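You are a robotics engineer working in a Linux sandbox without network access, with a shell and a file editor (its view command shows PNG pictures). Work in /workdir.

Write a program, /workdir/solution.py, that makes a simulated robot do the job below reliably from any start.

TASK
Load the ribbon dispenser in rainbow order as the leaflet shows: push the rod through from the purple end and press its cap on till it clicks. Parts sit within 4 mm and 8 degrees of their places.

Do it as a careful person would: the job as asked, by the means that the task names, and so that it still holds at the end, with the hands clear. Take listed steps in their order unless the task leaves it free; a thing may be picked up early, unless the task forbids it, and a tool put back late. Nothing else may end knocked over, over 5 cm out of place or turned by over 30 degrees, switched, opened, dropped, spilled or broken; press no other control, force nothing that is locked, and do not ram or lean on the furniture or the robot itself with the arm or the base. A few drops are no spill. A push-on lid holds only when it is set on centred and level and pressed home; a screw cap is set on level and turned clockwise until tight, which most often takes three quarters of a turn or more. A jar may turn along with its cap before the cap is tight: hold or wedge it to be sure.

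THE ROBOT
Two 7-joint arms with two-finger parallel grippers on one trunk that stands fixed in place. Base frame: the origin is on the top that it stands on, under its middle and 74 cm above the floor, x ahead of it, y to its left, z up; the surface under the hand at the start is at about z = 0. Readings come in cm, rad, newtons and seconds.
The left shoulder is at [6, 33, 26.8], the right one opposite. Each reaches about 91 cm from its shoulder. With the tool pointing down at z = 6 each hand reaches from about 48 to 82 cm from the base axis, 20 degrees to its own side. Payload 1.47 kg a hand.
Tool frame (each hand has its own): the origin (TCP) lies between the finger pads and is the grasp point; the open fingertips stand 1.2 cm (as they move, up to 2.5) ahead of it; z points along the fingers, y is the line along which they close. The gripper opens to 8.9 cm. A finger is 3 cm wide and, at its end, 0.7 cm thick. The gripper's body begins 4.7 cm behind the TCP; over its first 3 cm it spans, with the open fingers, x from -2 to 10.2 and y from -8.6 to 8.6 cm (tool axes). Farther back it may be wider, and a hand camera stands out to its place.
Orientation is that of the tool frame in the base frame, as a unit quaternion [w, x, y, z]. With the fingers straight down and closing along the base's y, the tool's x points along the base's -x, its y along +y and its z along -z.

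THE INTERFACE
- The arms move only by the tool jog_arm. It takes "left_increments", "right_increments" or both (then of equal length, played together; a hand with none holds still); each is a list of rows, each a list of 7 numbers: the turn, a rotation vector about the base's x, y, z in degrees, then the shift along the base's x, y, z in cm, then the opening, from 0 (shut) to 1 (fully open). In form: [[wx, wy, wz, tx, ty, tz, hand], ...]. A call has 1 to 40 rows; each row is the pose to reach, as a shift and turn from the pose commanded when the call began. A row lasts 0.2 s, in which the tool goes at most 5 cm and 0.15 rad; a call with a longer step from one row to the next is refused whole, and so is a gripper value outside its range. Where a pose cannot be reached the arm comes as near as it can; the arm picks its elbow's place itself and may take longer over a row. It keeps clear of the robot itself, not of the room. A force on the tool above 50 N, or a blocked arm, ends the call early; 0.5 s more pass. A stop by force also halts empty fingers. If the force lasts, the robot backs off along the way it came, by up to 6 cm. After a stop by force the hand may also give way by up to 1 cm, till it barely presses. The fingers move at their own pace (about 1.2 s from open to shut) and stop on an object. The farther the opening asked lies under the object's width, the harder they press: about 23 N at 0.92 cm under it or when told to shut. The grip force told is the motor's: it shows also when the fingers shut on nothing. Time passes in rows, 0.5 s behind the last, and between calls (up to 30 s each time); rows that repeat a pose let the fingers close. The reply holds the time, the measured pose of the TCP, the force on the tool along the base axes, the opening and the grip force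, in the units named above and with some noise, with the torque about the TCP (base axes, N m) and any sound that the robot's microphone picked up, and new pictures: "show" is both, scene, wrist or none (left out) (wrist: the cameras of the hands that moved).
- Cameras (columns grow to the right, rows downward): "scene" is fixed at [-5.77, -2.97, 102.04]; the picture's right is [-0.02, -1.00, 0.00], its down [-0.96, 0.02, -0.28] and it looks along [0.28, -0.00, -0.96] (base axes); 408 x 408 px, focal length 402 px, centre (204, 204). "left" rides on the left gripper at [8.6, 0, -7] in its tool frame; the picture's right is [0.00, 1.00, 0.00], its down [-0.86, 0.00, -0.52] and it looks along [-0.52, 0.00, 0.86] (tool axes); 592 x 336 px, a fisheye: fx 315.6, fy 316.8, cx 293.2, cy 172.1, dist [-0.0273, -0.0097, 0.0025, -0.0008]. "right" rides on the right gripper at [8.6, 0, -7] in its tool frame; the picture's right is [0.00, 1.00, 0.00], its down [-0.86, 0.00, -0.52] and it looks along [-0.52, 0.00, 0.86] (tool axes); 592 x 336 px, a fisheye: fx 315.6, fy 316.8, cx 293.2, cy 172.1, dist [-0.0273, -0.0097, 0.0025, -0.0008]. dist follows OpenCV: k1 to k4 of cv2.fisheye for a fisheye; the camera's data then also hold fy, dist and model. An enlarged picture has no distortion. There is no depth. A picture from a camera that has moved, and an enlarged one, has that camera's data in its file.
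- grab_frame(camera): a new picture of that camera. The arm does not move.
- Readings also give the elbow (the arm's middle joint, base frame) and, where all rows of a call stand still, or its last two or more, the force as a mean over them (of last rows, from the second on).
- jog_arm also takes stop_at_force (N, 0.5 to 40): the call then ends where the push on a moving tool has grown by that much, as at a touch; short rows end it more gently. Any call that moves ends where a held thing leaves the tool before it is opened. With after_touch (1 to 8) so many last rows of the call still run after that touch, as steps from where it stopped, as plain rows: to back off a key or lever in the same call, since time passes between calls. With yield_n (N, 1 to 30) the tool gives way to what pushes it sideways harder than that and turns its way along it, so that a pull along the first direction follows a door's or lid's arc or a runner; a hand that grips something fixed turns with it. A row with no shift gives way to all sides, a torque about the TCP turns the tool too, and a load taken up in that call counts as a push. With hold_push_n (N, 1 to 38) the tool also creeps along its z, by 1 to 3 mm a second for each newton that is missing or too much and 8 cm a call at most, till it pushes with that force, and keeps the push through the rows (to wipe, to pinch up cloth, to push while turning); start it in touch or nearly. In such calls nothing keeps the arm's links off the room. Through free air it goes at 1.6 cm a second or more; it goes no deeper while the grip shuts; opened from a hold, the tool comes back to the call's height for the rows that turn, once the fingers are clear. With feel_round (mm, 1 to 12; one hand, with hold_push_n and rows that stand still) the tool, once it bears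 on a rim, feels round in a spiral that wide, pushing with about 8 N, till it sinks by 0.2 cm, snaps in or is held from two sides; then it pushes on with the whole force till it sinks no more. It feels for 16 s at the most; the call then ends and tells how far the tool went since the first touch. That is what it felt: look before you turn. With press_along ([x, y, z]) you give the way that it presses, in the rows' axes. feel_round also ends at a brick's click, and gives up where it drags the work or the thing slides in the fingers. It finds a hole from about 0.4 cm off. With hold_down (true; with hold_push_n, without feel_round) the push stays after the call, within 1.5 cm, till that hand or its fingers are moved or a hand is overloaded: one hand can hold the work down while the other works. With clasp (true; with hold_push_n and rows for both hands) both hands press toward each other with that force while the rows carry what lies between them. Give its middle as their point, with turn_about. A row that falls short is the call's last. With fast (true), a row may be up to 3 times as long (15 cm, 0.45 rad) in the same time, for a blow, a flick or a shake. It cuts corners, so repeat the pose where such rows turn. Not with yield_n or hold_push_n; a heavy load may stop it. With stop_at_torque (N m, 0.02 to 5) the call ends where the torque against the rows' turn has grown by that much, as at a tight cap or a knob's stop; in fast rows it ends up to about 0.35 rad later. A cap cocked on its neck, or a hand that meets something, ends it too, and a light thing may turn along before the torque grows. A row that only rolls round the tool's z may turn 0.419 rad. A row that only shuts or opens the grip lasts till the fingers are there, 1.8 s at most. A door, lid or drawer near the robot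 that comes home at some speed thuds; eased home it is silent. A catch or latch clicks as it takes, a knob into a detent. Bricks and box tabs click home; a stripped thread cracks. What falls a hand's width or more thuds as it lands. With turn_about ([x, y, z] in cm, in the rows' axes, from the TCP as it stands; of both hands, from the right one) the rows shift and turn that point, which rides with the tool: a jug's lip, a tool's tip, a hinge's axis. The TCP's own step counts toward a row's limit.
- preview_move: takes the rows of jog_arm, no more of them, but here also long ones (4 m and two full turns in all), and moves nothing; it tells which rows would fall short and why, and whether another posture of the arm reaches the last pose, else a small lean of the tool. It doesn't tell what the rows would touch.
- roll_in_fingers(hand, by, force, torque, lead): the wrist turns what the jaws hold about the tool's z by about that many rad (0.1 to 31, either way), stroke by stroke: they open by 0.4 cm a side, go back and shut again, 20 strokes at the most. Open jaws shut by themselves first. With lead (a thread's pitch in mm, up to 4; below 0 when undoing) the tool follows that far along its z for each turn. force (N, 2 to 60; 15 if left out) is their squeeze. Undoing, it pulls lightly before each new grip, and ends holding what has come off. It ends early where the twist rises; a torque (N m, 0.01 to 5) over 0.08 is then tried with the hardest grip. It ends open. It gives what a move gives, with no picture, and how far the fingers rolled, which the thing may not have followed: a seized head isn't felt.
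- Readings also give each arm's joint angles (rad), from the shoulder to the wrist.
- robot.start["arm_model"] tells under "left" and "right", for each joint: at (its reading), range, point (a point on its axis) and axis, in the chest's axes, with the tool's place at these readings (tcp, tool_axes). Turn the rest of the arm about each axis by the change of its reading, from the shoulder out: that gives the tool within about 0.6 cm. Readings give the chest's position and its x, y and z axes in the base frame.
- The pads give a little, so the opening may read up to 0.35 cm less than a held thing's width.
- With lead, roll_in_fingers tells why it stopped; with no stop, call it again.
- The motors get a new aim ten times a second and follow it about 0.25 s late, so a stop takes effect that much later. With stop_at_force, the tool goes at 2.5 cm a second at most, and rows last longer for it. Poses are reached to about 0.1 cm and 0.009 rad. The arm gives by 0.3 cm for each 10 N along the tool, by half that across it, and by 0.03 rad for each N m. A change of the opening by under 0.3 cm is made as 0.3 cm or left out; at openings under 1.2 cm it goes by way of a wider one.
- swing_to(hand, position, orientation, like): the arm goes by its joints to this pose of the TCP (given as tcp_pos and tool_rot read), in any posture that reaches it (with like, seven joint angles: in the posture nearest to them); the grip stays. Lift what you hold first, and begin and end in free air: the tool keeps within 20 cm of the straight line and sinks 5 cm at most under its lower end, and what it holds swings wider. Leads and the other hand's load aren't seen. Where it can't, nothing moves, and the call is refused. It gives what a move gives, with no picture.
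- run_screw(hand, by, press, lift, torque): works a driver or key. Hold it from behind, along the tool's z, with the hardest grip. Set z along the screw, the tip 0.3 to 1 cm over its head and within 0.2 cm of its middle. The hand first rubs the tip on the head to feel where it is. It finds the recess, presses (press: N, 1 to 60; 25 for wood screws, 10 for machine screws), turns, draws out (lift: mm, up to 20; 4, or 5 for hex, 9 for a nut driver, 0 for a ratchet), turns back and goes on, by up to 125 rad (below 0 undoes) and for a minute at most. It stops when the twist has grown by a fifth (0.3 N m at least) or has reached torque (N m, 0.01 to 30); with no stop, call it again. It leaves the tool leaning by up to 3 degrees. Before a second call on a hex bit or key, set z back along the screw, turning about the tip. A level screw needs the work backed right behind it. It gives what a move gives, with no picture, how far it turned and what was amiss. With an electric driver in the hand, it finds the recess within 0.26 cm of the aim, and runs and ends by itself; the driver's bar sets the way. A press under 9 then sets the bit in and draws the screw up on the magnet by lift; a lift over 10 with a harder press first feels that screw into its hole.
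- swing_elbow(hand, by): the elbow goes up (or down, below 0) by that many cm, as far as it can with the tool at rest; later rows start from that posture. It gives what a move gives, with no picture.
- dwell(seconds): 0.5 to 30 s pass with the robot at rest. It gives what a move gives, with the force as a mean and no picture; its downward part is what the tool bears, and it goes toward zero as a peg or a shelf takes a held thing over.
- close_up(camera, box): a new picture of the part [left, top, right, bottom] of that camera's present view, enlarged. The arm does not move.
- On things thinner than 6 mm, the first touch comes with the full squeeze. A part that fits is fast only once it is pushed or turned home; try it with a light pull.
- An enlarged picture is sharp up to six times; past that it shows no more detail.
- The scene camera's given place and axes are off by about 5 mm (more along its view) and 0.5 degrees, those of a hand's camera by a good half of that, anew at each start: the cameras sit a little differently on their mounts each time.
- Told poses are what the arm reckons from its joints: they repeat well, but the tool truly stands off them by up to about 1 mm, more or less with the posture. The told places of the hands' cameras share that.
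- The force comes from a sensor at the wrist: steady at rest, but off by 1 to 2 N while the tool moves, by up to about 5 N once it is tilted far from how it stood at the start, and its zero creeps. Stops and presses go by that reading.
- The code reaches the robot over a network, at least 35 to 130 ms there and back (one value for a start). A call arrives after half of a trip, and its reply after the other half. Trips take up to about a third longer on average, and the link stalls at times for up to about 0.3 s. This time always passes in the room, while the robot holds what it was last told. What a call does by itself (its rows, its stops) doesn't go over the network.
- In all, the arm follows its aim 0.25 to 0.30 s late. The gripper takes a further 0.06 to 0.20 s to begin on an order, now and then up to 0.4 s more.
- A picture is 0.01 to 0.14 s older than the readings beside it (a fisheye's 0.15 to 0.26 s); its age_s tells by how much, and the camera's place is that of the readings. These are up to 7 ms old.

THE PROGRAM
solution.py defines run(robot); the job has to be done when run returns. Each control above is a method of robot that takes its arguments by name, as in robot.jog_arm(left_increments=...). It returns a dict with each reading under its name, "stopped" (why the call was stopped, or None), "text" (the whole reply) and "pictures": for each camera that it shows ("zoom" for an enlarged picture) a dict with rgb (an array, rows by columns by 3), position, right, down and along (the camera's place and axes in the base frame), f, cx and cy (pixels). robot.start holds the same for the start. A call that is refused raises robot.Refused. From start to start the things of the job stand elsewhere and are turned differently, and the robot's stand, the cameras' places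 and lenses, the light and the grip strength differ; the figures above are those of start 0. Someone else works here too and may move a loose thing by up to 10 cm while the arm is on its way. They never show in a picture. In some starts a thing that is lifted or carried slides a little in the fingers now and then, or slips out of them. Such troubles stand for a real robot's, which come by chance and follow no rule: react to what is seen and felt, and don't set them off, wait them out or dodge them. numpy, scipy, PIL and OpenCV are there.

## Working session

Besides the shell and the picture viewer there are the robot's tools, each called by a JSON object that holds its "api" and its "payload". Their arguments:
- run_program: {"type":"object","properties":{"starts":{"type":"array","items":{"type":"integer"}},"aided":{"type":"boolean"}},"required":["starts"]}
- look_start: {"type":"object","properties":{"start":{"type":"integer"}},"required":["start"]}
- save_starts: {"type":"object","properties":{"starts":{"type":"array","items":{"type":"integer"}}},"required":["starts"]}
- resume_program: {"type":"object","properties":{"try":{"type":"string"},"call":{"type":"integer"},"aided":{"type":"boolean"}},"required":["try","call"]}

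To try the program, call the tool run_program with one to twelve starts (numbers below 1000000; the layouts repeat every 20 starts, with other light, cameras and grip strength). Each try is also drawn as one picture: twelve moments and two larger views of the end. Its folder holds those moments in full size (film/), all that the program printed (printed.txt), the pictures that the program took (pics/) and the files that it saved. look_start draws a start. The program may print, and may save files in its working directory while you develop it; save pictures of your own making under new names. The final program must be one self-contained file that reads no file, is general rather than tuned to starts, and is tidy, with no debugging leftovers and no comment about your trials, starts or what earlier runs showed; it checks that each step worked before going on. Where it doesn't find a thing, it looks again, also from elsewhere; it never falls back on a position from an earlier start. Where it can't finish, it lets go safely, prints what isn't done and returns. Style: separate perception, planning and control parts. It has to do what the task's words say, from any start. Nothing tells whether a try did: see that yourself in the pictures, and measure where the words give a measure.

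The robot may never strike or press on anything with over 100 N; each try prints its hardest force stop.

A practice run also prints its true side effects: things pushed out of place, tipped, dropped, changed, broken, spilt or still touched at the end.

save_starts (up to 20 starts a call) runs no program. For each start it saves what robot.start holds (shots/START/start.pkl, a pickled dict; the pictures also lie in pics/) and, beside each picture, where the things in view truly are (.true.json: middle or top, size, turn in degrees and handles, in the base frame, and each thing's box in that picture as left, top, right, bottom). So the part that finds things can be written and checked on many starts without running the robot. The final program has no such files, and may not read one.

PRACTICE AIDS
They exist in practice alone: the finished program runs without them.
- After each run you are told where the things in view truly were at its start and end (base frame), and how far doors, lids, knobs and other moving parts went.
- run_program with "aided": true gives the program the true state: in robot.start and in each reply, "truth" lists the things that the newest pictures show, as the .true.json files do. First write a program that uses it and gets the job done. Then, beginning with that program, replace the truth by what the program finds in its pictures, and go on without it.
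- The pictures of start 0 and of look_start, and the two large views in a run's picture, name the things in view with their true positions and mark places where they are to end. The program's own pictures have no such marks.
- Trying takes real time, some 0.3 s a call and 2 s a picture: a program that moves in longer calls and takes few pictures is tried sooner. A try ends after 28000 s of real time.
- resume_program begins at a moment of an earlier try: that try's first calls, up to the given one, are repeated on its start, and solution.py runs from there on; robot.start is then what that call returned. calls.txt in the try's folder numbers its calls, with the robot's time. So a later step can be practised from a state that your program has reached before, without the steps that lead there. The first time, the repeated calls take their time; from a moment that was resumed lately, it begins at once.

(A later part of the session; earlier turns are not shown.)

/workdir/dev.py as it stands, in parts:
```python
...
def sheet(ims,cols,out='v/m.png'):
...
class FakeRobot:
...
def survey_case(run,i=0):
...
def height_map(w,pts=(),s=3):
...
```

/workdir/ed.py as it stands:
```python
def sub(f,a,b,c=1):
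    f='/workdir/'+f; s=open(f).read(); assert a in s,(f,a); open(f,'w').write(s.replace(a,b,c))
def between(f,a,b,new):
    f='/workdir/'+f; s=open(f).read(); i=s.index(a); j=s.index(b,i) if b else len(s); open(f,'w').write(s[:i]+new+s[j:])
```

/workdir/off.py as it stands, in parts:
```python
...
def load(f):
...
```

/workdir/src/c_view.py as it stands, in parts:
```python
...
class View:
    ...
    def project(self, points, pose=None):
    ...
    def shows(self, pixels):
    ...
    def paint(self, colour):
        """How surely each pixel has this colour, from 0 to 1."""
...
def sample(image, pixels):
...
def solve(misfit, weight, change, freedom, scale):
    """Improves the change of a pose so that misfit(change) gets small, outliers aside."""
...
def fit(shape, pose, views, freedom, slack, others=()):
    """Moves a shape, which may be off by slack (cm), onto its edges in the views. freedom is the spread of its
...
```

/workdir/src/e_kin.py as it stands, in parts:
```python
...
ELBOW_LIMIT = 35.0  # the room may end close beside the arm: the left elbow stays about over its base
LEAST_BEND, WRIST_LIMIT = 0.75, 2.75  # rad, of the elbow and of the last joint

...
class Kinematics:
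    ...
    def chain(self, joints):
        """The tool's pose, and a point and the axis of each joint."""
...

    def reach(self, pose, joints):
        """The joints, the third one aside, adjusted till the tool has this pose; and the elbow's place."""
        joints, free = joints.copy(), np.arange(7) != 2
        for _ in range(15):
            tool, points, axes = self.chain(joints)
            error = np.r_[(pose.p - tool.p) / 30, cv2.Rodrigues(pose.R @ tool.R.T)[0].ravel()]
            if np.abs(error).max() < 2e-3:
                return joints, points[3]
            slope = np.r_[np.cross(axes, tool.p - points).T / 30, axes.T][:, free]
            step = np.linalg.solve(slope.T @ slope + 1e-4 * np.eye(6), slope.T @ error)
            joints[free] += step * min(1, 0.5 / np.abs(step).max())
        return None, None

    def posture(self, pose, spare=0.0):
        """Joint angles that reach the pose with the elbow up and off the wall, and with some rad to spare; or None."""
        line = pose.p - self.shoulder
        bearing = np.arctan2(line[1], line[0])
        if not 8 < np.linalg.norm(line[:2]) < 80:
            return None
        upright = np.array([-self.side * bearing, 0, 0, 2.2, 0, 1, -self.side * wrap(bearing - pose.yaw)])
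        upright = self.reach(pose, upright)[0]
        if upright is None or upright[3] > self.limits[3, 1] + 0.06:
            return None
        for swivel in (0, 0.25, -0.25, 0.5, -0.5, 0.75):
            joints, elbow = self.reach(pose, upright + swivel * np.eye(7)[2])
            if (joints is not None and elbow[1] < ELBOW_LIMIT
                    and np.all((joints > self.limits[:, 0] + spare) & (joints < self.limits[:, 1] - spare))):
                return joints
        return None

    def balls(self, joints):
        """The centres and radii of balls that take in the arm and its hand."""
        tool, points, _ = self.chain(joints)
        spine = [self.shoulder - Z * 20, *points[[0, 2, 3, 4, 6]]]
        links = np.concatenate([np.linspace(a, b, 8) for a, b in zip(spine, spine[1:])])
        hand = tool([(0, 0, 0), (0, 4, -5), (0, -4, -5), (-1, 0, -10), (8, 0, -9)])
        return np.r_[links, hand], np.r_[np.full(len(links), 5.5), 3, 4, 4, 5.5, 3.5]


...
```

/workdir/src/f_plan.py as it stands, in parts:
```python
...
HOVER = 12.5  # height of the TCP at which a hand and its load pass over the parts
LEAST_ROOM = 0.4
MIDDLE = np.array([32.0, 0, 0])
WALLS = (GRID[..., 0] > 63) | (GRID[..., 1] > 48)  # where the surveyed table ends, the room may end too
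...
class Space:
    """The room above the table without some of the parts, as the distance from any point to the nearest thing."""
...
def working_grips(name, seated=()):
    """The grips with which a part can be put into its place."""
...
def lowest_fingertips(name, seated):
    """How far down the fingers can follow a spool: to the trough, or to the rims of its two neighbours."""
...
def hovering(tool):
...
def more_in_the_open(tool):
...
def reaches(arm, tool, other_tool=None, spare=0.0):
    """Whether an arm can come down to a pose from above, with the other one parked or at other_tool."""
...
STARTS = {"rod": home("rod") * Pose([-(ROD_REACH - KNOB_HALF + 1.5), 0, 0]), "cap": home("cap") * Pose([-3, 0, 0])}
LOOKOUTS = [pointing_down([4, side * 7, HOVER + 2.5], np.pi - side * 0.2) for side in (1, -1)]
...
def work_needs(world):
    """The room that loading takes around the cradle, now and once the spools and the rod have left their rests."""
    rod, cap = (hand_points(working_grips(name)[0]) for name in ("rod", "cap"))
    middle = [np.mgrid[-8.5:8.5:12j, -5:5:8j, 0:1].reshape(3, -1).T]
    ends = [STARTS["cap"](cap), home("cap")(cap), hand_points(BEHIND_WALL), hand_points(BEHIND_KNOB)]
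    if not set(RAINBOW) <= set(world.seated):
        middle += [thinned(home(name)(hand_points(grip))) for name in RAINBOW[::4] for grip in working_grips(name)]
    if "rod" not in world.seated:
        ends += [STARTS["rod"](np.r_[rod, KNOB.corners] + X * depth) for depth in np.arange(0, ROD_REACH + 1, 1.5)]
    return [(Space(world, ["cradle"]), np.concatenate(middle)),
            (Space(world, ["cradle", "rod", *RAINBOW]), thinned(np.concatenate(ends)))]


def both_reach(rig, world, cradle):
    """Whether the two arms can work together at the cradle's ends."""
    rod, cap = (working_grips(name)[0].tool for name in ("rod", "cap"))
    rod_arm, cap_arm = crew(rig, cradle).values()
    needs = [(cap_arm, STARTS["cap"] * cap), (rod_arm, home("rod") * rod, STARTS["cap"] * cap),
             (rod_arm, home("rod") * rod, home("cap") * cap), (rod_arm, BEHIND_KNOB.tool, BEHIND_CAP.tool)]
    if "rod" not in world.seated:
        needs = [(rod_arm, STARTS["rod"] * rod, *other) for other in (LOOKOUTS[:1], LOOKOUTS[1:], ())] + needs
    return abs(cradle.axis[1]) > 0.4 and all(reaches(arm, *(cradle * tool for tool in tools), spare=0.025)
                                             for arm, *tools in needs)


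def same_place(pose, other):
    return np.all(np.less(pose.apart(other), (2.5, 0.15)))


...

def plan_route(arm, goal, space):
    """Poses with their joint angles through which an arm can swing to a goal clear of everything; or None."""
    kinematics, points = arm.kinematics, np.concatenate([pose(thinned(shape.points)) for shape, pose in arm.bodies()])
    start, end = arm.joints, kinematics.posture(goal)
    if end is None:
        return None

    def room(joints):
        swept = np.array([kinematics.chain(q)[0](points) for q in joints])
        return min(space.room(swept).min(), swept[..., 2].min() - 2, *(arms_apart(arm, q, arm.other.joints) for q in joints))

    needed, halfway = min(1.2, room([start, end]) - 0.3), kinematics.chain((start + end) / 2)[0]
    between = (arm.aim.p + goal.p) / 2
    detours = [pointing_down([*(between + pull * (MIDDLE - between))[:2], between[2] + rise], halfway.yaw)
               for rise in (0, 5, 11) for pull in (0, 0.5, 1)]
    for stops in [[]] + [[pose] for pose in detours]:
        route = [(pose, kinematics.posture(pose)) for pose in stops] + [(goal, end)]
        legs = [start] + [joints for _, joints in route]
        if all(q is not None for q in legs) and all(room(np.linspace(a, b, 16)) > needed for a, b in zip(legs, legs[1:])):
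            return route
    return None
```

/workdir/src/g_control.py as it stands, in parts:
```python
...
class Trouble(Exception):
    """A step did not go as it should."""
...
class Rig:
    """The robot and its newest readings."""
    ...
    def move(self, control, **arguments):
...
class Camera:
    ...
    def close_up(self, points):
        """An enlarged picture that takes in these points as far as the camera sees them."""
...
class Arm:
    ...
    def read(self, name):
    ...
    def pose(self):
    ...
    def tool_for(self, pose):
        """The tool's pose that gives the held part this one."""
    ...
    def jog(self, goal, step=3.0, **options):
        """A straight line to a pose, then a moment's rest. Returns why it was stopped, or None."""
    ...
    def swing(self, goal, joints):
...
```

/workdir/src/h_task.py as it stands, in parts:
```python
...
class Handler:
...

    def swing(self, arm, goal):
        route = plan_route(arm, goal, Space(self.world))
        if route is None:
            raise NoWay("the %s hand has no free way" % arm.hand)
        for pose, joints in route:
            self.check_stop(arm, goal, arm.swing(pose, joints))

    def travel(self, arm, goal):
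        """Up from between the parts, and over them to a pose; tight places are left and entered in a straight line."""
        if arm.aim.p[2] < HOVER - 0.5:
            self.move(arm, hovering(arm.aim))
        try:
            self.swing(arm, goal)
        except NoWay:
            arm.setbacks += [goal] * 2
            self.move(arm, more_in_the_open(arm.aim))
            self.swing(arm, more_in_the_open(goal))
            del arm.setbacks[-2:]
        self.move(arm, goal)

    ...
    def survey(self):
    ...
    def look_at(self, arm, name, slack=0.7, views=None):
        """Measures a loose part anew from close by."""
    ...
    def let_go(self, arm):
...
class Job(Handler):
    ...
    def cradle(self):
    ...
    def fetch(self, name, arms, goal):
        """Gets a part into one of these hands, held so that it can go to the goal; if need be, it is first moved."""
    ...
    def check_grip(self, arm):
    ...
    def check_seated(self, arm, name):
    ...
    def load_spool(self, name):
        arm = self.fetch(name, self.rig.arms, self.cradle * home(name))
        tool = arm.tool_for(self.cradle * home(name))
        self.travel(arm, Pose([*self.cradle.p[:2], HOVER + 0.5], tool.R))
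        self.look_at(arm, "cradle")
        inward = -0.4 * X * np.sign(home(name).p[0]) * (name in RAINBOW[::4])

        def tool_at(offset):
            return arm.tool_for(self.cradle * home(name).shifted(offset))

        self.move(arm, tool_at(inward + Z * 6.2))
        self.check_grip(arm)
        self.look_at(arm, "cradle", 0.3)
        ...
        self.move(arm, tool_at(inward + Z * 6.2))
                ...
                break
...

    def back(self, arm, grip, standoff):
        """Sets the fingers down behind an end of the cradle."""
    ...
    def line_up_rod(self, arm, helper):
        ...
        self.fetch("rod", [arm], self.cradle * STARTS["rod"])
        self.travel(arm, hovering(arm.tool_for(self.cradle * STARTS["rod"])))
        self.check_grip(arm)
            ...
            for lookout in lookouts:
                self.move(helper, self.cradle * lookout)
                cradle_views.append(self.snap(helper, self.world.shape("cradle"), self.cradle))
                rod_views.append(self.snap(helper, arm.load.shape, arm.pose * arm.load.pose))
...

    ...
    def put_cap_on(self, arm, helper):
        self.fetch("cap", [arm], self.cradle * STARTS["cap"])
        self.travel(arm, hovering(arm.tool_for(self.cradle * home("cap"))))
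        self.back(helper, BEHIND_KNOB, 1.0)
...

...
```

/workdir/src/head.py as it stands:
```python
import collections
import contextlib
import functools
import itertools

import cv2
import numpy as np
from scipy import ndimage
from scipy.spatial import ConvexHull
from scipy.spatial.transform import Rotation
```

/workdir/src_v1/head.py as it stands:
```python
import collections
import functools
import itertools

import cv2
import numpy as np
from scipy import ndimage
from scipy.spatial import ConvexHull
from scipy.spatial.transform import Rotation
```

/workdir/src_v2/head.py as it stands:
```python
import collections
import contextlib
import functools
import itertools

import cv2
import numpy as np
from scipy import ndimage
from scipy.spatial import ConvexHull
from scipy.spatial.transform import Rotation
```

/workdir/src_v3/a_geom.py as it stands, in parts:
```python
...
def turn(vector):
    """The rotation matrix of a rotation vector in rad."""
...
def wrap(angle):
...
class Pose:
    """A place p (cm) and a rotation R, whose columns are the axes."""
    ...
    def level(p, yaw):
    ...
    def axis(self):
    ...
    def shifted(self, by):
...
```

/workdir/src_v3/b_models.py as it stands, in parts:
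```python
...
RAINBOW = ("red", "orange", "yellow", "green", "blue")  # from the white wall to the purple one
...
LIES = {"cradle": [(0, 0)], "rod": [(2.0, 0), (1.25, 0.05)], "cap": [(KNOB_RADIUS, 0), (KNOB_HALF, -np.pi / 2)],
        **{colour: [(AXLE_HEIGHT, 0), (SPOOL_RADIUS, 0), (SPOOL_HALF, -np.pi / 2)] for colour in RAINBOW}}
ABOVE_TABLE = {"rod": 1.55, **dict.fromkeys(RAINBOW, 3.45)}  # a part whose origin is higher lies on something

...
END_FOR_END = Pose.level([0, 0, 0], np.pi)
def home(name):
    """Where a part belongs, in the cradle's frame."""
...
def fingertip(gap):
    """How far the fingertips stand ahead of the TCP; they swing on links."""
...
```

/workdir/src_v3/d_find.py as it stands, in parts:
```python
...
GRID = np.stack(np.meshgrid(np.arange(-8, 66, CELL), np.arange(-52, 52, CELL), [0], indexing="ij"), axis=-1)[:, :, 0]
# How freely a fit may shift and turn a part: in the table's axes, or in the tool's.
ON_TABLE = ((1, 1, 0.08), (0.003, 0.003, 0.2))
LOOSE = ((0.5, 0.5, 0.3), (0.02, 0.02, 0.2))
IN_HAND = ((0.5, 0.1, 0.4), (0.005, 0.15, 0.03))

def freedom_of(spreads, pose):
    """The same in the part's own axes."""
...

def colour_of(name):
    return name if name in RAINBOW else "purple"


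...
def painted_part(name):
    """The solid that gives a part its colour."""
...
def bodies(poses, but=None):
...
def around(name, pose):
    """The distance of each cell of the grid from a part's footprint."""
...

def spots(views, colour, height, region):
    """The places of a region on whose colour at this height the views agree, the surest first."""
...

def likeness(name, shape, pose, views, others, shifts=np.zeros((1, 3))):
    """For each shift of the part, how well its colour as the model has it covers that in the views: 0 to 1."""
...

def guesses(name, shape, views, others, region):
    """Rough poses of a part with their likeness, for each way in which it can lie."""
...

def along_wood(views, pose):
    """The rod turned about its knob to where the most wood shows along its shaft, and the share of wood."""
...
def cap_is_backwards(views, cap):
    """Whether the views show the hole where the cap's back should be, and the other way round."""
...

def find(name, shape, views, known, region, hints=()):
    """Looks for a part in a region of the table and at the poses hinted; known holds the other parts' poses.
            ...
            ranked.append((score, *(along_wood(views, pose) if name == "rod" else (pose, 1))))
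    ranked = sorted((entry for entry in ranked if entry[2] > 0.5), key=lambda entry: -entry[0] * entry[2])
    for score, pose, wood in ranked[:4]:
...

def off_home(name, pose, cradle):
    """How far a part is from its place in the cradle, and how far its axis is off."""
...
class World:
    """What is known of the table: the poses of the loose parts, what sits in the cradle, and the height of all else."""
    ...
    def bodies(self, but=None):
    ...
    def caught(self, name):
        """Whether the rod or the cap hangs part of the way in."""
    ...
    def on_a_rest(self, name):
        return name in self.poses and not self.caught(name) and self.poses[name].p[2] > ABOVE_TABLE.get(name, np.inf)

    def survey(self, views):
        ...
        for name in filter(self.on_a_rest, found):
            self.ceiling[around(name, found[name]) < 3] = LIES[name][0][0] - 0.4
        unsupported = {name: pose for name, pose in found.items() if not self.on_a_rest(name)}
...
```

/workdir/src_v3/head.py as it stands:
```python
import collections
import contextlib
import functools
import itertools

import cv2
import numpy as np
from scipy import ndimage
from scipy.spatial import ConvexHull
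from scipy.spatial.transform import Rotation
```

View /workdir/runs/028_start35/film.png

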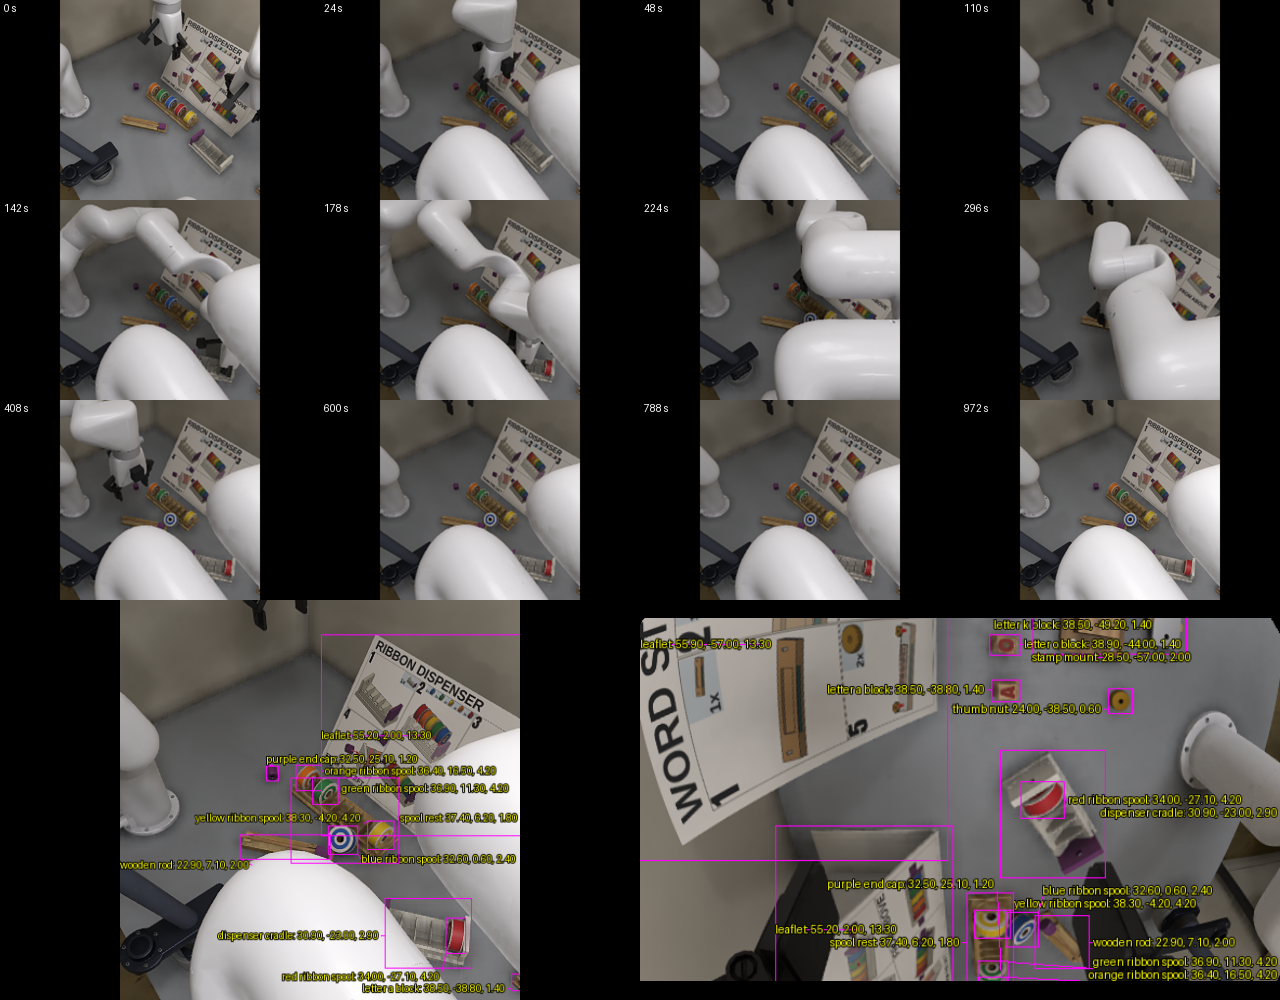

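```bash
cd /workdir; cp solution.py v/solution_keep.py; cat > solution.py <<'E'
import numpy as np
np.set_printoptions(precision=2,suppress=True,linewidth=200)
def run(robot):
    r=robot.start
    print({k:r[k] for k in r if k.startswith('left') or k.startswith('right')})
    for i in range(8):
        r=robot.jog_arm(left_increments=[[0,0,0,-1.2,0,0,0.8]]*2)
        print(r['left_tcp_pos'],r['left_elbow'],r['left_joint angles'],r['stopped'])
        if r['left_elbow'][1]>42 or r['stopped']: break
E
cat > q9.py <<'E'
exec(open('dev.py').read())
rig=Rig(FakeRobot(38)); k=rig.left.kinematics
c=Pose.level([30.05,21.96,0],np.radians(-90.1))
print(k.points,k.axes)
for l in LOOKOUTS:
    q=k.posture(c*l); print(c*l,q,k.chain(q)[1][3])
E
python3 q9.py
```

```text
[[ 6.02 33.   26.8 ]
 [ 6.02 33.   26.8 ]
 [-4.22 37.83 53.83]
 [ 0.38 36.3  55.84]
 [33.48 24.72 57.63]
 [33.48 24.72 57.63]
 [40.64 22.14 47.94]] [[ 0.     0.    -1.   ]
 [ 0.426  0.905  0.   ]
 [ 0.35  -0.165 -0.922]
 [ 0.332  0.942 -0.043]
 [-0.927  0.334  0.17 ]
 [ 0.339  0.941 -0.   ]
 [-0.     0.001  1.   ]]
[37.04 17.95 15.00] heading 78.4 slope 0.0 [ 0.452 -0.315  0.     2.601  0.     0.856  1.821] [ 2.342 34.787 56.284]
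[23.04 17.97 15.00] heading 101.4 slope 0.0 [-0.044 -1.096  0.75   2.893  0.684  1.284  1.901] [-18.096  28.358  43.619]
```

{"api": "resume_program", "payload": {"try": "028_start38", "call": 227, "aided": true}}

```text
start 38: the program ran to its end; ended at 381 s after 7 calls; force stops 0; side effects: ribbon rod is still touched; picture: runs/029_start38/film.png
truly, at the start (base frame, cm): dispenser cradle middle [41.5, 15.1, 2.9], turned -172.0 degrees; red ribbon spool middle [34.8, -16.1, 4.2], turned -29.0 degrees; orange ribbon spool middle [42.4, -2.4, 4.2], turned -29.0 degrees; yellow ribbon spool middle [32.3, -20.6, 4.2], turned -29.0 degrees; green ribbon spool middle [39.8, -7.0, 4.2], turned -29.0 degrees; blue ribbon spool middle [37.3, -11.5, 4.2], turned -29.0 degrees; wooden rod middle [20.3, -17.0, 2.0], turned 58.0 degrees; purple end cap middle [21.0, 0.4, 1.2], turned 109.0 degrees; spool rest middle [37.3, -11.5, 1.8], turned -119.0 degrees; leaflet middle [63.3, -2.9, 13.3], turned -90.0 degrees; rod rest middle [20.1, -17.3, 1.1], turned -122.0 degrees
truly, at the end (base frame, cm): dispenser cradle middle [30.0, 22.0, 2.9], turned -90.0 degrees; red ribbon spool middle [30.0, 27.2, 4.2], turned 175.0 degrees; orange ribbon spool middle [30.0, 24.6, 4.2], turned -7.0 degrees; yellow ribbon spool middle [30.0, 22.1, 4.2], turned 11.0 degrees; green ribbon spool middle [30.0, 19.5, 4.2], turned -52.0 degrees; blue ribbon spool middle [30.0, 16.8, 4.2], turned 0.0 degrees; wooden rod middle [30.0, 4.0, 4.3], turned 80.0 degrees; purple end cap middle [21.0, 0.4, 1.2], turned 109.0 degrees; spool rest middle [37.2, -11.5, 1.8], turned -119.0 degrees; rod rest middle [20.1, -17.3, 1.1], turned -122.0 degrees; leaflet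 middle [63.3, -2.9, 13.3], turned -90.0 degrees; thumb nut middle [29.0, -48.5, 0.6], turned 0.0 degrees
{'left_tcp_pos': [37.02, 18.04, 14.98], 'left_tool_rot': [0.0, 0.775, 0.632, -0.003], 'left_force': [0.3, -0.4, 0.0], 'left_wrist_torque': [0.07, 0.05, -0.01], 'left_finger_gap': 7.07, 'left_grip_force': 0.1, 'left_joint angles': [0.421, -0.314, 0.026, 2.601, 0.019, 0.857, 1.801], 'left_elbow': [2.19, 34.51, 56.3], 'right_tcp_pos': [30.0, -4.54, 6.16], 'right_tool_rot': [0.006, 0.707, -0.707, 0.0], 'right_force': [-0.2, -0.1, -0.6], 'right_wrist_torque': [0.01, -0.02, 0.01], 'right_finger_gap': 2.41, 'right_grip_force': 27.3, 'right_joint angles': [0.883, 0.005, -0.014, 2.587, 0.003, 0.562, 2.438], 'right_elbow': [9.5, -28.9, 56.09]}
[35.88, 18.11, 14.98] [1.21, 35.01, 56.09] [0.424, -0.354, 0.035, 2.634, 0.024, 0.862, 1.812] None
[34.64, 18.1, 14.96] [0.01, 35.5, 55.9] [0.431, -0.396, 0.045, 2.669, 0.031, 0.869, 1.822] None
[33.43, 18.06, 15.0] [-1.1, 36.02, 55.6] [0.438, -0.438, 0.058, 2.7, 0.038, 0.88, 1.834] None
[32.25, 18.04, 15.0] [-2.2, 36.5, 55.2] [0.447, -0.48, 0.068, 2.731, 0.049, 0.892, 1.845] None
[31.11, 18.06, 15.0] [-3.3, 37.11, 54.8] [0.456, -0.524, 0.079, 2.761, 0.058, 0.904, 1.857] None
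[29.85, 18.07, 14.96] [-4.4, 37.69, 54.29] [0.466, -0.571, 0.091, 2.793, 0.07, 0.922, 1.869] None
[28.63, 18.07, 14.79] [-6.11, 36.89, 53.72] [0.389, -0.614, 0.197, 2.817, 0.143, 0.942, 1.829] stopped in row 2 (left hand): the arm was blocked (forearm on something outside); the commanded pose is now the measured one
```

```bash
cd /workdir; cp v/solution_keep.py solution.py; python3 - <<'E'
from ed import *
T='src/h_task.py'; P='src/f_plan.py'; G='src/g_control.py'; K='src/e_kin.py'
sub(K,'''    def reach(self, pose, joints):
        """The joints, the third one aside, adjusted till the tool has this pose; and the elbow's place."""
        joints, free = joints.copy(), np.arange(7) != 2
''','''    def reach(self, pose, joints, held=None):
        """The joints, but for one that is held, moved as little as may be till the tool has this pose; and the
        elbow's place."""
        joints, free = joints.copy(), np.arange(7) != held
''')
sub(K,'''            step = np.linalg.solve(slope.T @ slope + 1e-4 * np.eye(6), slope.T @ error)''','''            step = slope.T @ np.linalg.solve(slope @ slope.T + 1e-4 * np.eye(6), error)''')
between(K,'    def posture(','    def balls(','''    def allows(self, joints, elbow, spare):
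        return (joints is not None and elbow[1] < ELBOW_LIMIT
                and np.all((joints > self.limits[:, 0] + spare) & (joints < self.limits[:, 1] - spare)))

    def posture(self, pose, spare=0.0, onward=None):
        """Joint angles that reach the pose with the elbow up and off the wall and with some rad to spare, and from
        which a straight move to the pose onward does too; or None."""
        line = pose.p - self.shoulder
        bearing = np.arctan2(line[1], line[0])
        if not 8 < np.linalg.norm(line[:2]) < 80:
            return None
        upright = np.array([-self.side * bearing, 0, 0, 2.2, 0, 1, -self.side * wrap(bearing - pose.yaw)])
        upright = self.reach(pose, upright, SWIVEL)[0]
        if upright is None or upright[3] > self.limits[3, 1] + 0.06:
            return None
        for swivel in (0, 0.25, -0.25, 0.5, -0.5, 0.75):
            joints, elbow = self.reach(pose, upright + swivel * np.eye(7)[SWIVEL], SWIVEL)
            if self.allows(joints, elbow, spare) and (onward is None or self.allows(*self.reach(onward, joints), spare)):
                return joints
        return None

''')
sub(K,'LEAST_BEND, WRIST_LIMIT','SWIVEL = 2  # the joint that swings the elbow sideways\nLEAST_BEND, WRIST_LIMIT')
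sub(P,'''def plan_route(arm, goal, space):''','''def plan_route(arm, goal, space, onward):''')
sub(P,'start, end = arm.joints, kinematics.posture(goal)','start, end = arm.joints, kinematics.posture(goal, onward=onward)')
sub(P,'''    if "rod" not in world.seated:
        needs = [(rod_arm, STARTS["rod"] * rod, *other) for other in (LOOKOUTS[:1], LOOKOUTS[1:], ())] + needs
''','''    if "rod" not in world.seated:
        needs = [(rod_arm, STARTS["rod"] * rod, *other) for other in (LOOKOUTS[:1], LOOKOUTS[1:], ())] + needs
''')
between(P,'    return abs(cradle.axis[1]) > 0.4 and all(','def same_place','''    return (abs(cradle.axis[1]) > 0.4
            and all(reaches(arm, *(cradle * tool for tool in tools), spare=SPARE) for arm, *tools in needs)
            and ("rod" in world.seated or rod_arm.kinematics.posture(
                hovering(cradle * STARTS["rod"] * rod), SPARE, cradle * home("rod") * rod) is not None))


''')
sub(P,'LEAST_ROOM = 0.4\n','LEAST_ROOM, SPARE = 0.4, 0.025  # cm around the hand; rad left in each joint at the work place\n')
sub(T,'''    def swing(self, arm, goal):
        route = plan_route(arm, goal, Space(self.world))''','''    def swing(self, arm, goal, onward):
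        route = plan_route(arm, goal, Space(self.world), onward)''')
sub(T,'''    def travel(self, arm, goal):
        """Up from between the parts, and over them to a pose; tight places are left and entered in a straight line."""''','''    def travel(self, arm, goal, onward=None):
        """Up from between the parts, and over them to a pose, from where it may go straight onward; tight places are
        left and entered in a straight line."""''')
sub(T,'''            self.swing(arm, goal)
        except''','''            self.swing(arm, goal, onward)
        except''')
sub(T,'self.swing(arm, more_in_the_open(goal))','self.swing(arm, more_in_the_open(goal), onward or goal)')
sub(T,'self.travel(arm, Pose([*self.cradle.p[:2], HOVER + 0.5], tool.R))','self.travel(arm, Pose([*self.cradle.p[:2], HOVER + 0.5], tool.R), tool)')
sub(T,'''self.travel(arm, hovering(arm.tool_for(self.cradle * STARTS["rod"])))''','''self.travel(arm, hovering(arm.tool_for(self.cradle * STARTS["rod"])), arm.tool_for(self.cradle * home("rod")))''')
sub(T,'''                self.move(helper, self.cradle * lookout)
''','''                self.travel(helper, self.cradle * lookout)
''')
sub(T,'''self.travel(arm, hovering(arm.tool_for(self.cradle * home("cap"))))''','''self.travel(arm, hovering(arm.tool_for(self.cradle * home("cap"))), arm.tool_for(self.cradle * STARTS["cap"]))''')
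E
cat > q9.py <<'E'
exec(open('dev.py').read())
rig=Rig(FakeRobot(38)); k=rig.left.kinematics
q=np.array([0.421, -0.314, 0.026, 2.601, 0.019, 0.857, 1.801]); t=k.chain(q)[0]
print(k.reach(t.shifted([-7.17,0,0]),q))
for x in (24,26,30,36):
  for y in (0,10,20):
    c=Pose.level([x,y,0],np.pi/2); rod=working_grips('rod')[0].tool
    a=k.posture(hovering(c*STARTS['rod']*rod)); b=k.posture(hovering(c*STARTS['rod']*rod),0,c*home('rod')*rod)
    print(x,y,None if a is None else (a[2],k.reach(c*home('rod')*rod,a)[1]),None if b is None else (b[2],k.reach(c*home('rod')*rod,b)[1]))
E
python3 q9.py
```

```text
(array([ 0.478, -0.57 ,  0.082,  2.793,  0.064,  0.921,  1.875]), array([-4.315, 37.871, 54.286]))
24 0 (np.float64(0.25), array([ 0.207, 30.552, 55.89 ])) (np.float64(0.25), array([ 0.207, 30.552, 55.89 ]))
24 10 (np.float64(0.5), array([-14.687,  23.906,  46.152])) (np.float64(0.5), array([-14.687,  23.906,  46.152]))
24 20 (np.float64(0.0), array([-12.968,  32.03 ,  49.702])) None
26 0 (np.float64(0.25), array([ 2.128, 30.055, 56.163])) (np.float64(0.25), array([ 2.128, 30.055, 56.163]))
26 10 (np.float64(0.0), array([-3.89 , 33.166, 54.867])) (np.float64(0.0), array([-3.89 , 33.166, 54.867]))
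26 20 (np.float64(0.0), array([-9.175, 30.892, 52.308])) (np.float64(0.75), array([-12.235,  13.572,  40.039]))
30 0 (np.float64(0.25), array([ 5.897, 29.564, 56.367])) (np.float64(0.25), array([ 5.897, 29.564, 56.367]))
30 10 (np.float64(0.0), array([ 0.722, 31.66 , 56.06 ])) (np.float64(0.0), array([ 0.722, 31.66 , 56.06 ]))
30 20 (np.float64(0.0), array([-2.77, 30.2 , 55.1 ])) (np.float64(0.0), array([-2.77, 30.2 , 55.1 ]))
36 0 (np.float64(0.0), array([11.12 , 29.357, 55.899])) (np.float64(0.0), array([11.12 , 29.357, 55.899]))
36 10 (np.float64(0.0), array([ 6.924, 31.031, 56.487])) (np.float64(0.0), array([ 6.924, 31.031, 56.487]))
36 20 (np.float64(0.0), array([ 4.635, 31.007, 56.467])) (np.float64(0.0), array([ 4.635, 31.007, 56.467]))
```

```bash
cd /workdir; cat > solution.py <<'E'
import numpy as np
def run(robot):
    r=robot.close_up(camera='left',box=[125,0,461,336])
    for t in r['truth']:
        if 'blue' in t['name'] or 'cradle' in t['name']: print(t)
    print(r['left_tcp_pos'],r['left_finger_gap'])
    r=robot.jog_arm(left_increments=[[0,0,0,0,0,z,4.2/8.9] for z in (1,2,3,4,4)])
    r=robot.close_up(camera='left',box=[125,0,461,336])
    for t in r['truth']:
        if 'blue' in t['name'] or 'cradle' in t['name']: print(t)
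    print(r['left_tcp_pos'],r['left_finger_gap'])
E
```

```text
(no output)
```

{"api": "resume_program", "payload": {"try": "028_start35", "call": 102, "aided": true}}

```text
start 35: the program crashed; ended at 182 s after 1 calls; force stops 0; side effects: spool blue is still touched; picture: runs/030_start35/film.png
truly, at the start (base frame, cm): dispenser cradle middle [34.8, -18.9, 2.9], turned 91.0 degrees; red ribbon spool middle [37.8, 1.0, 4.2], turned 5.0 degrees; orange ribbon spool middle [36.4, 16.5, 4.2], turned 5.0 degrees; yellow ribbon spool middle [38.2, -4.2, 4.2], turned 5.0 degrees; green ribbon spool middle [36.9, 11.3, 4.2], turned 5.0 degrees; blue ribbon spool middle [37.3, 6.2, 4.2], turned 5.0 degrees; wooden rod middle [23.2, 6.7, 2.0], turned 128.0 degrees; purple end cap middle [32.5, 25.1, 1.2], turned 60.0 degrees; leaflet middle [55.2, 2.0, 13.3], turned -88.0 degrees; spool rest middle [37.3, 6.2, 1.8], turned -85.0 degrees; letter a block middle [38.5, -38.8, 1.4], turned -87.0 degrees; rod rest middle [23.4, 6.5, 1.1], turned -52.0 degrees; letter o block middle [38.9, -44.0, 1.4], turned -94.0 degrees; thumb nut middle [24.0, -38.5, 0.6], turned 0.0 degrees; letter k block middle [38.5, -49.2, 1.4], turned -90.0 degrees; leaflet middle [55.9, -57.0, 13.3], turned -90.0 degrees
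truly, at the end (base frame, cm): dispenser cradle middle [30.9, -23.0, 2.9], turned 127.0 degrees; red ribbon spool middle [34.1, -27.1, 4.2], turned 37.0 degrees; orange ribbon spool middle [36.4, 16.5, 4.2], turned 5.0 degrees; yellow ribbon spool middle [38.3, -4.2, 4.2], turned 5.0 degrees; green ribbon spool middle [36.9, 11.3, 4.2], turned 4.0 degrees; blue ribbon spool middle [27.6, -18.8, 5.9], turned -53.0 degrees; wooden rod middle [23.2, 6.7, 2.0], turned 128.0 degrees; purple end cap middle [32.5, 25.1, 1.2], turned 60.0 degrees; thumb nut middle [24.0, -38.5, 0.6], turned 0.0 degrees; letter a block middle [38.5, -38.8, 1.4], turned -87.0 degrees; letter o block middle [38.9, -44.0, 1.4], turned -94.0 degrees; rod rest middle [23.4, 6.5, 1.1], turned -52.0 degrees; spool rest middle [37.4, 6.2, 1.8], turned -85.0 degrees; letter k block middle [38.5, -49.2, 1.4], turned -90.0 degrees; leaflet middle [55.9, -57.0, 13.3], turned -90.0 degrees; leaflet middle [55.2, 2.0, 13.3], turned -88.0 degrees
{'name': 'dispenser cradle', 'centre': [30.9, -23.0, 2.9], 'size': [15.0, 7.2, 5.8], 'yaw': 127.0, 'tilt': 0, 'foot_top_z': [0.0, 5.8]}
{'name': 'blue ribbon spool', 'centre': [27.6, -18.8, 5.9], 'size': [5.3, 5.3, 2.1], 'yaw': -53.0, 'tilt': 85, 'foot_top_z': [3.1, 8.6]}
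Traceback (most recent call last):
  File "solution.py", line 6, in run
    print(r['left_tcp_pos'],r['left_finger_gap'])
          ~^^^^^^^^^^^^^^^^
KeyError: 'left_tcp_pos'
```

```bash
cd /workdir; python3 - <<'E'
from ed import *
T='src/h_task.py'
between(T,'    def load_spool(','    def back(','''    def lower_spool(self, arm, name, miss):
        """Takes aim anew and lowers a spool, by miss off its slot's middle. Returns whether it went in."""
        inward = -X * np.sign(home(name).p[0]) * (name in RAINBOW[::4])

        def tool_at(offset):
            return arm.tool_for(self.cradle * home(name).shifted(offset))

        self.move(arm, tool_at(0.4 * inward + Z * 6.2))
        self.check_grip(arm)
        self.look_at(arm, "cradle", 0.3)
        lowest = max(-0.1, lowest_fingertips(name, self.world.seated) - tool_at(0)(Z * fingertip(arm.load.width))[2])
        aim = 0.06 * inward + X * miss
        self.move(arm, tool_at(0.4 * inward + Z * 6.2))
        if not arm.jog(tool_at(0.4 * inward + Z * 2.8), stop_at_force=5):
            self.move(arm, tool_at(aim + Z * 2.8), step=0.15)
            arm.jog(tool_at(aim + Z * lowest), step=0.2, stop_at_force=6)
        went_in = arm.pose.p[2] < tool_at(Z * (lowest + 0.45)).p[2]
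        if not went_in:
            self.move(arm, arm.aim.shifted(Z * 2.5), step=1.0)
        return went_in

    def load_spool(self, name):
        arm = self.fetch(name, self.rig.arms, self.cradle * home(name))
        tool = arm.tool_for(self.cradle * home(name))
        self.travel(arm, Pose([*self.cradle.p[:2], HOVER + 0.5], tool.R), tool)
        self.look_at(arm, "cradle")
        if not any(self.lower_spool(arm, name, miss) for miss in (0, 0, 0.12, -0.12)):
            raise Trouble("the %s spool does not go into its slot" % name)
        self.let_go(arm)
        self.check_seated(arm, name)

''')
E
./mk.sh t_debug.py; cat > q4.py <<'E'
exec(open('dev.py').read())
rig,w,V=survey_case('028_start35',2)
ims=[]
for v in V:
    c=v.project(np.array([[32.6,0.6,2.4]]))[0]
    if v.shows(c[None])[0]<0.5: continue
    im=np.clip(v.rgb*min(3,170/np.percentile(v.rgb,90)),0,255).astype(np.uint8)
    ims.append(cv2.resize(cv2.getRectSubPix(im,(130,130),tuple(c)),None,fx=3,fy=3,interpolation=cv2.INTER_CUBIC))
ims.append(height_map(w,s=2))
sheet(ims,4)
E
python3 q4.py
```

```text
(no output)
```

View /workdir/v/m.png

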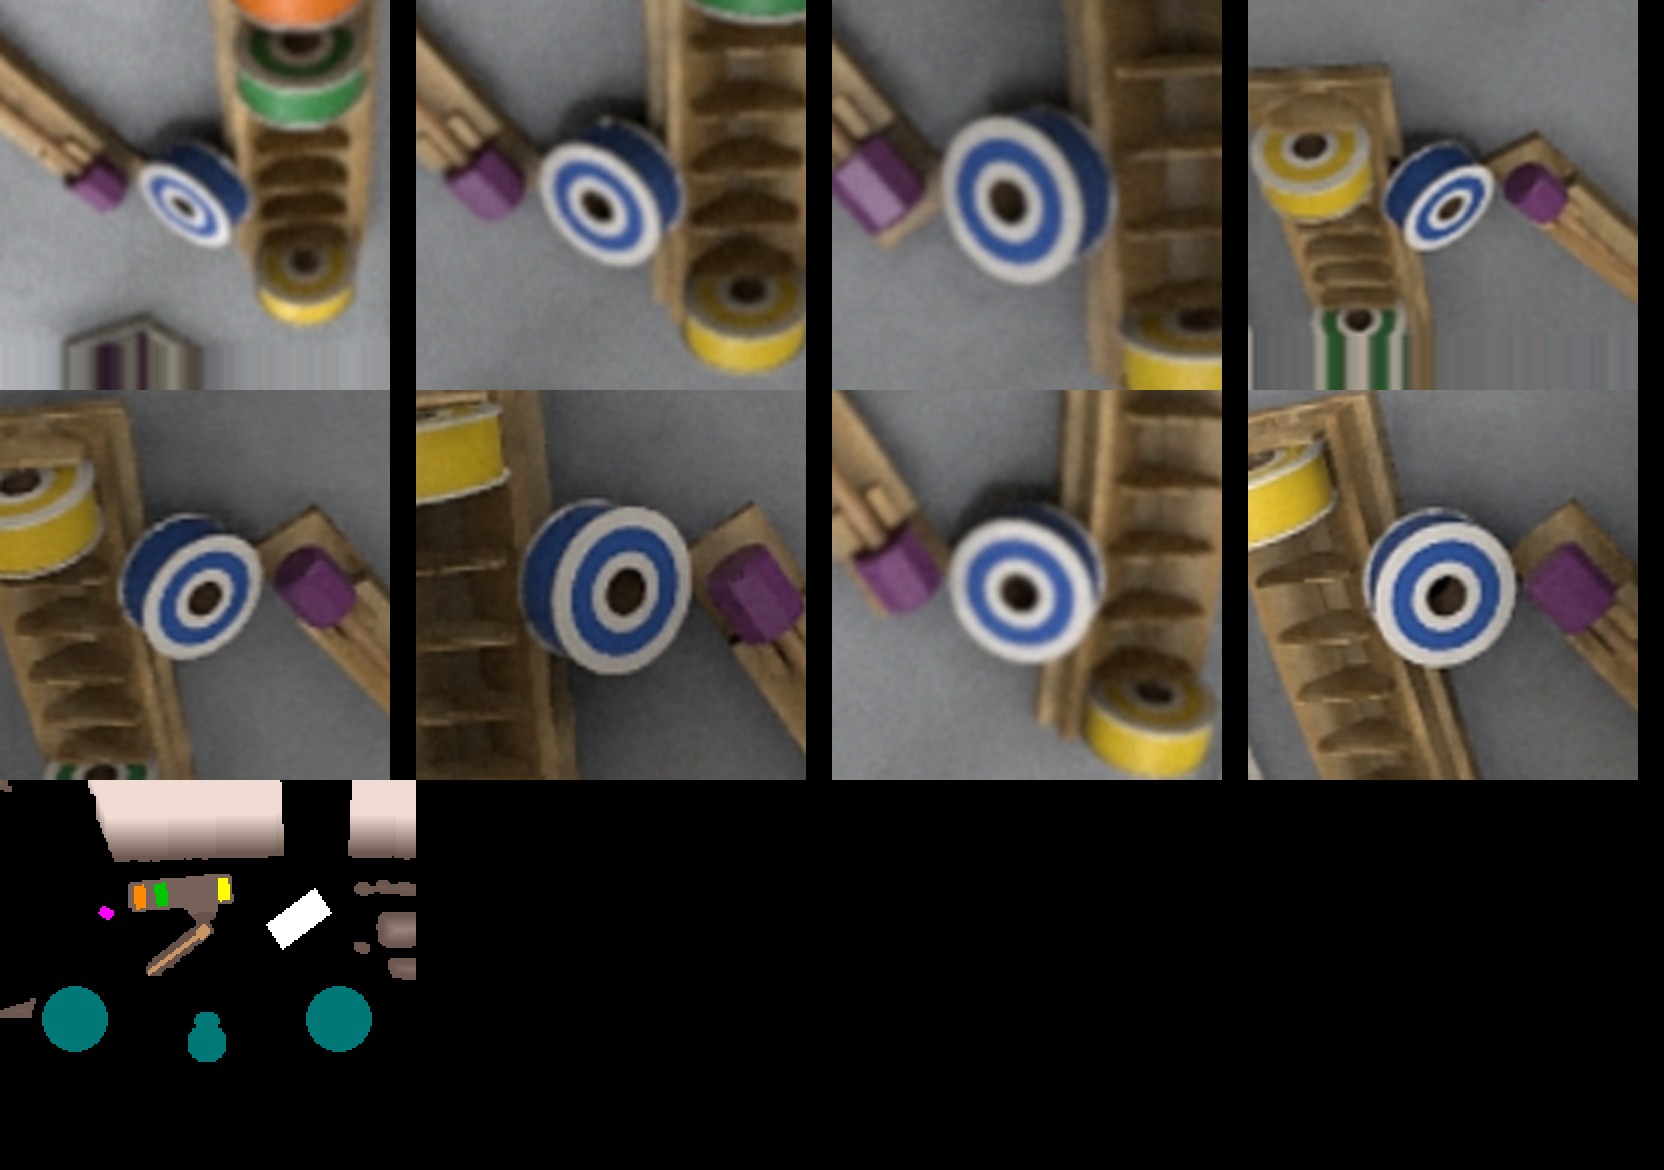

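```bash
cd /workdir; cp -r src src_v4; python3 - <<'E'
from ed import *
T='src/h_task.py'; P='src/f_plan.py'; D='src/d_find.py'; M='src/b_models.py'
sub(M,'''ABOVE_TABLE =''','''# The dips to look for where a part leans on something.
LEANS = {"cradle": (-0.15, 0, 0.15), "rod": (-0.3, -0.2, -0.1, 0, 0.1, 0.2, 0.3),
         **dict.fromkeys(("cap", *RAINBOW), (0, -0.4, -0.8, -1.2))}
ABOVE_TABLE =''')
sub(D,'''IN_HAND = ''','''LEANING = ((0.5, 0.5, 0.5), (0.15, 0.15, 0.2))
IN_HAND = ''')
sub(D,'''def colour_of(name):''','''def leans(name, pose):
    if name == "cradle":
        return pose.R[2, 2] < 0.9993 or pose.p[2] > 0.6
    return min(abs(abs(np.arcsin(np.clip(pose.axis[2], -1, 1))) - abs(dip)) for _, dip in LIES[name]) > 0.07


def usual_freedom(name, pose):
    return freedom_of(LEANING if leans(name, pose) else ON_TABLE if name == "cradle" else LOOSE, pose)


def colour_of(name):''')
between(D,'def spots(','def likeness(','''def spots(views, colour, heights, region):
    """The points at these heights over a region on whose colour the views agree, the surest first."""
    points, shares = np.array([GRID + Z * height for height in heights]), []
    for level in points:
        painted, seen = 0, 0.3
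        for view in views:
            pixels = view.project(level)
            shown = view.shows(pixels)
            painted, seen = painted + shown * sample(view.paint(colour), pixels), seen + shown
        shares.append(ndimage.gaussian_filter(painted / seen, 1))
    shares = np.array(shares)
    peaks = (shares == ndimage.maximum_filter(shares, 7)) & (shares > 0.3) & region
    return points[peaks][np.argsort(-shares[peaks])]


''')
between(D,'def guesses(','def along_wood(','''def best_shifted(name, shape, poses, views, others, shifts):
    """Of these poses with these shifts the one with the most likeness, and that likeness."""
    scores = np.array([likeness(name, shape, pose, views, others, shifts) for pose in poses])
    which, shift = np.unravel_index(scores.argmax(), scores.shape)
    return scores.max(), poses[which].shifted(shifts[shift])


def lying_guesses(name, shape, views, others, region):
    """Rough poses of a part with their likeness, for each way in which it can lie."""
    part, shifts = painted_part(name), np.mgrid[-1.2:1.2:7j, -1.2:1.2:7j, 0:1].reshape(3, -1).T
    for height, dip in LIES[name]:
        lie, yaws = Pose(Z * height, turn(Y * dip)), np.radians(np.arange(0, 180, 15) if abs(dip) < 1 else [0])
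        for place in spots(views, colour_of(name), [lie(part.corners)[:, 2].max() - 0.2], region)[:6 if name == "cradle" else 3]:
            poses = [Pose.level((place - Pose.level(0 * Z, yaw)(lie(part.middle))) * [1, 1, 0], yaw) * lie for yaw in yaws]
            score, pose = best_shifted(name, shape, poses, views, others, shifts)
            yield score, pose
            if name == "cradle":
                yield score, pose * Pose.level(2 * part.middle * [1, 1, 0], np.pi)


def leaning_guesses(name, shape, views, others, region):
    """The same for a part that leans on something, at any height."""
    middle, shifts = painted_part(name).middle, np.mgrid[-1:1:7j, -1:1:7j, -2:0.4:7j].reshape(3, -1).T
    for place in spots(views, colour_of(name), np.arange(1.5, 10), region)[:5 if colour_of(name) == "purple" else 2]:
        for dip in LEANS[name]:
            poses = [Pose.level(place, yaw) * Pose(R=turn(Y * dip)) * Pose(-middle) for yaw in np.radians(np.arange(0, 360, 18))]
            score, pose = best_shifted(name, shape, poses, views, others, shifts)
            yield score, pose
            if name == "cradle":
                yield score, Pose.level(pose(middle), pose.yaw + np.pi) * Pose(R=turn(Y * dip)) * Pose(-middle)


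''')
between(D,'def find(name','def off_home(','''def best_fit(name, shape, views, known, guesses, freedom, tries):
    """Fits a part from the likeliest guesses. Returns the best merit, from 0 to 1, and its pose."""
    others, middle, results = bodies(known, name), painted_part(name).middle, []
    taken = [pose(painted_part(other).middle) for other, pose in known.items() if colour_of(other) == colour_of(name)]
    ranked = [(score, *(along_wood(views, pose) if name == "rod" else (pose, 1))) for score, pose in guesses
              if all(np.linalg.norm(pose(middle) - place) > 1.8 for place in taken)]
    ranked = sorted((entry for entry in ranked if entry[2] > 0.5), key=lambda entry: -entry[0] * entry[2])
    for score, pose, wood in ranked[:tries]:
        near = [view for view in views if view.shows(view.project(pose([middle])))[0]]
        if near and score > max(0.2, 0.75 * ranked[0][0]):
            pose, support = fit(shape, pose, near, freedom(pose), 0.9, others)
            support = np.nansum(support) / (np.isfinite(support).sum() + 0.3)
            results.append((np.sqrt(support * likeness(name, shape, pose, near, others)[0]) * wood, pose))
    return max(results, key=lambda pair: pair[0], default=(0, None))


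def find(name, shape, views, known, region, hints=()):
    """Looks for a part in a region of the table and at the poses hinted; known holds the other parts' poses.
    Returns its pose or None."""
    scene = name, shape, views, bodies(known, name), region
    merit, pose = best_fit(name, shape, views, known, lying_guesses(*scene), functools.partial(usual_freedom, name), 4, hints)
    if merit < SURE_MERIT:
        leaning = best_fit(name, shape, views, known, leaning_guesses(*scene), functools.partial(freedom_of, LEANING), 8)
        merit, pose = leaning if leaning[0] > merit + 0.05 else (merit, pose)
    if merit <= LEAST_MERIT:
        return None
    pose = pose * END_FOR_END if name == "cap" and cap_is_backwards(views, pose) else pose
    return pose if name == "cradle" else pose.upright


''')
sub(D,'def best_fit(name, shape, views, known, guesses, freedom, tries):\n    """Fits a part from the likeliest guesses.','def best_fit(name, shape, views, known, guesses, freedom, tries, hints=()):\n    """Fits a part from the likeliest guesses and hints.')
sub(D,'''    ranked = sorted((entry for entry in ranked''','''    ranked += [(likeness(name, shape, pose, views, others)[0], pose, 1) for pose in hints]
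    ranked = sorted((entry for entry in ranked''')
sub(D,'''# How freely a fit''','''LEAST_MERIT, SURE_MERIT = 0.3, 0.6
# How freely a fit''')
sub(D,'''        return name in self.poses and not self.caught(name) and self.poses[name].p[2] > ABOVE_TABLE.get(name, np.inf)''',
'''        return (name in self.poses and not self.caught(name) and not leans(name, self.poses[name])
                and self.poses[name].p[2] > ABOVE_TABLE.get(name, np.inf))''')
sub(D,'self.ceiling[around(name, found[name]) < 3] = LIES','self.ceiling[(around(name, found[name]) < 3) & np.isinf(self.ceiling)] = LIES')
E
cat > q10.py <<'E'
exec(open('dev.py').read())
_b=best_fit
def best_fit(name,*a):
    t=time.time(); r=_b(name,*a); LOG.append('%s%s %.2f'%(name[:3],'*' if a[5]==8 else '',r[0])+(' (%s %.0fs)'%(r[1],time.time()-t) if a[5]==8 else '')); return r
for a in sys.argv[1:]:
    run,i=a.split(':'); rig,w0,V=survey_case(run,int(i)); LOG=[]; w=World(); w.seated=w0.seated; t=time.time(); w.survey(V)
    print(a,'%.0fs'%(time.time()-t),' '.join(LOG),w.missing,[n for n in w.poses if leans(n,w.poses[n])],flush=True)
E
export OMP_NUM_THREADS=1; (python3 q10.py 028_start35:1 028_start35:2 028_start36:0 028_start38:0 028_start38:1 028_start20:0 027_start17:3 027_start15:2 > v/a.txt 2>&1 & python3 q10.py 028_start22:0 028_start22:1 028_start24:0 027_start3:1 027_start3:3 027_start12:2 027_start18:4 027_start19:1 026_start1:3 > v/b.txt 2>&1; wait); cat v/a.txt v/b.txt
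```

```text
Still running in the background as job /tmp/bash_jobs.1000/91146018acd9 (pid 7091).
```

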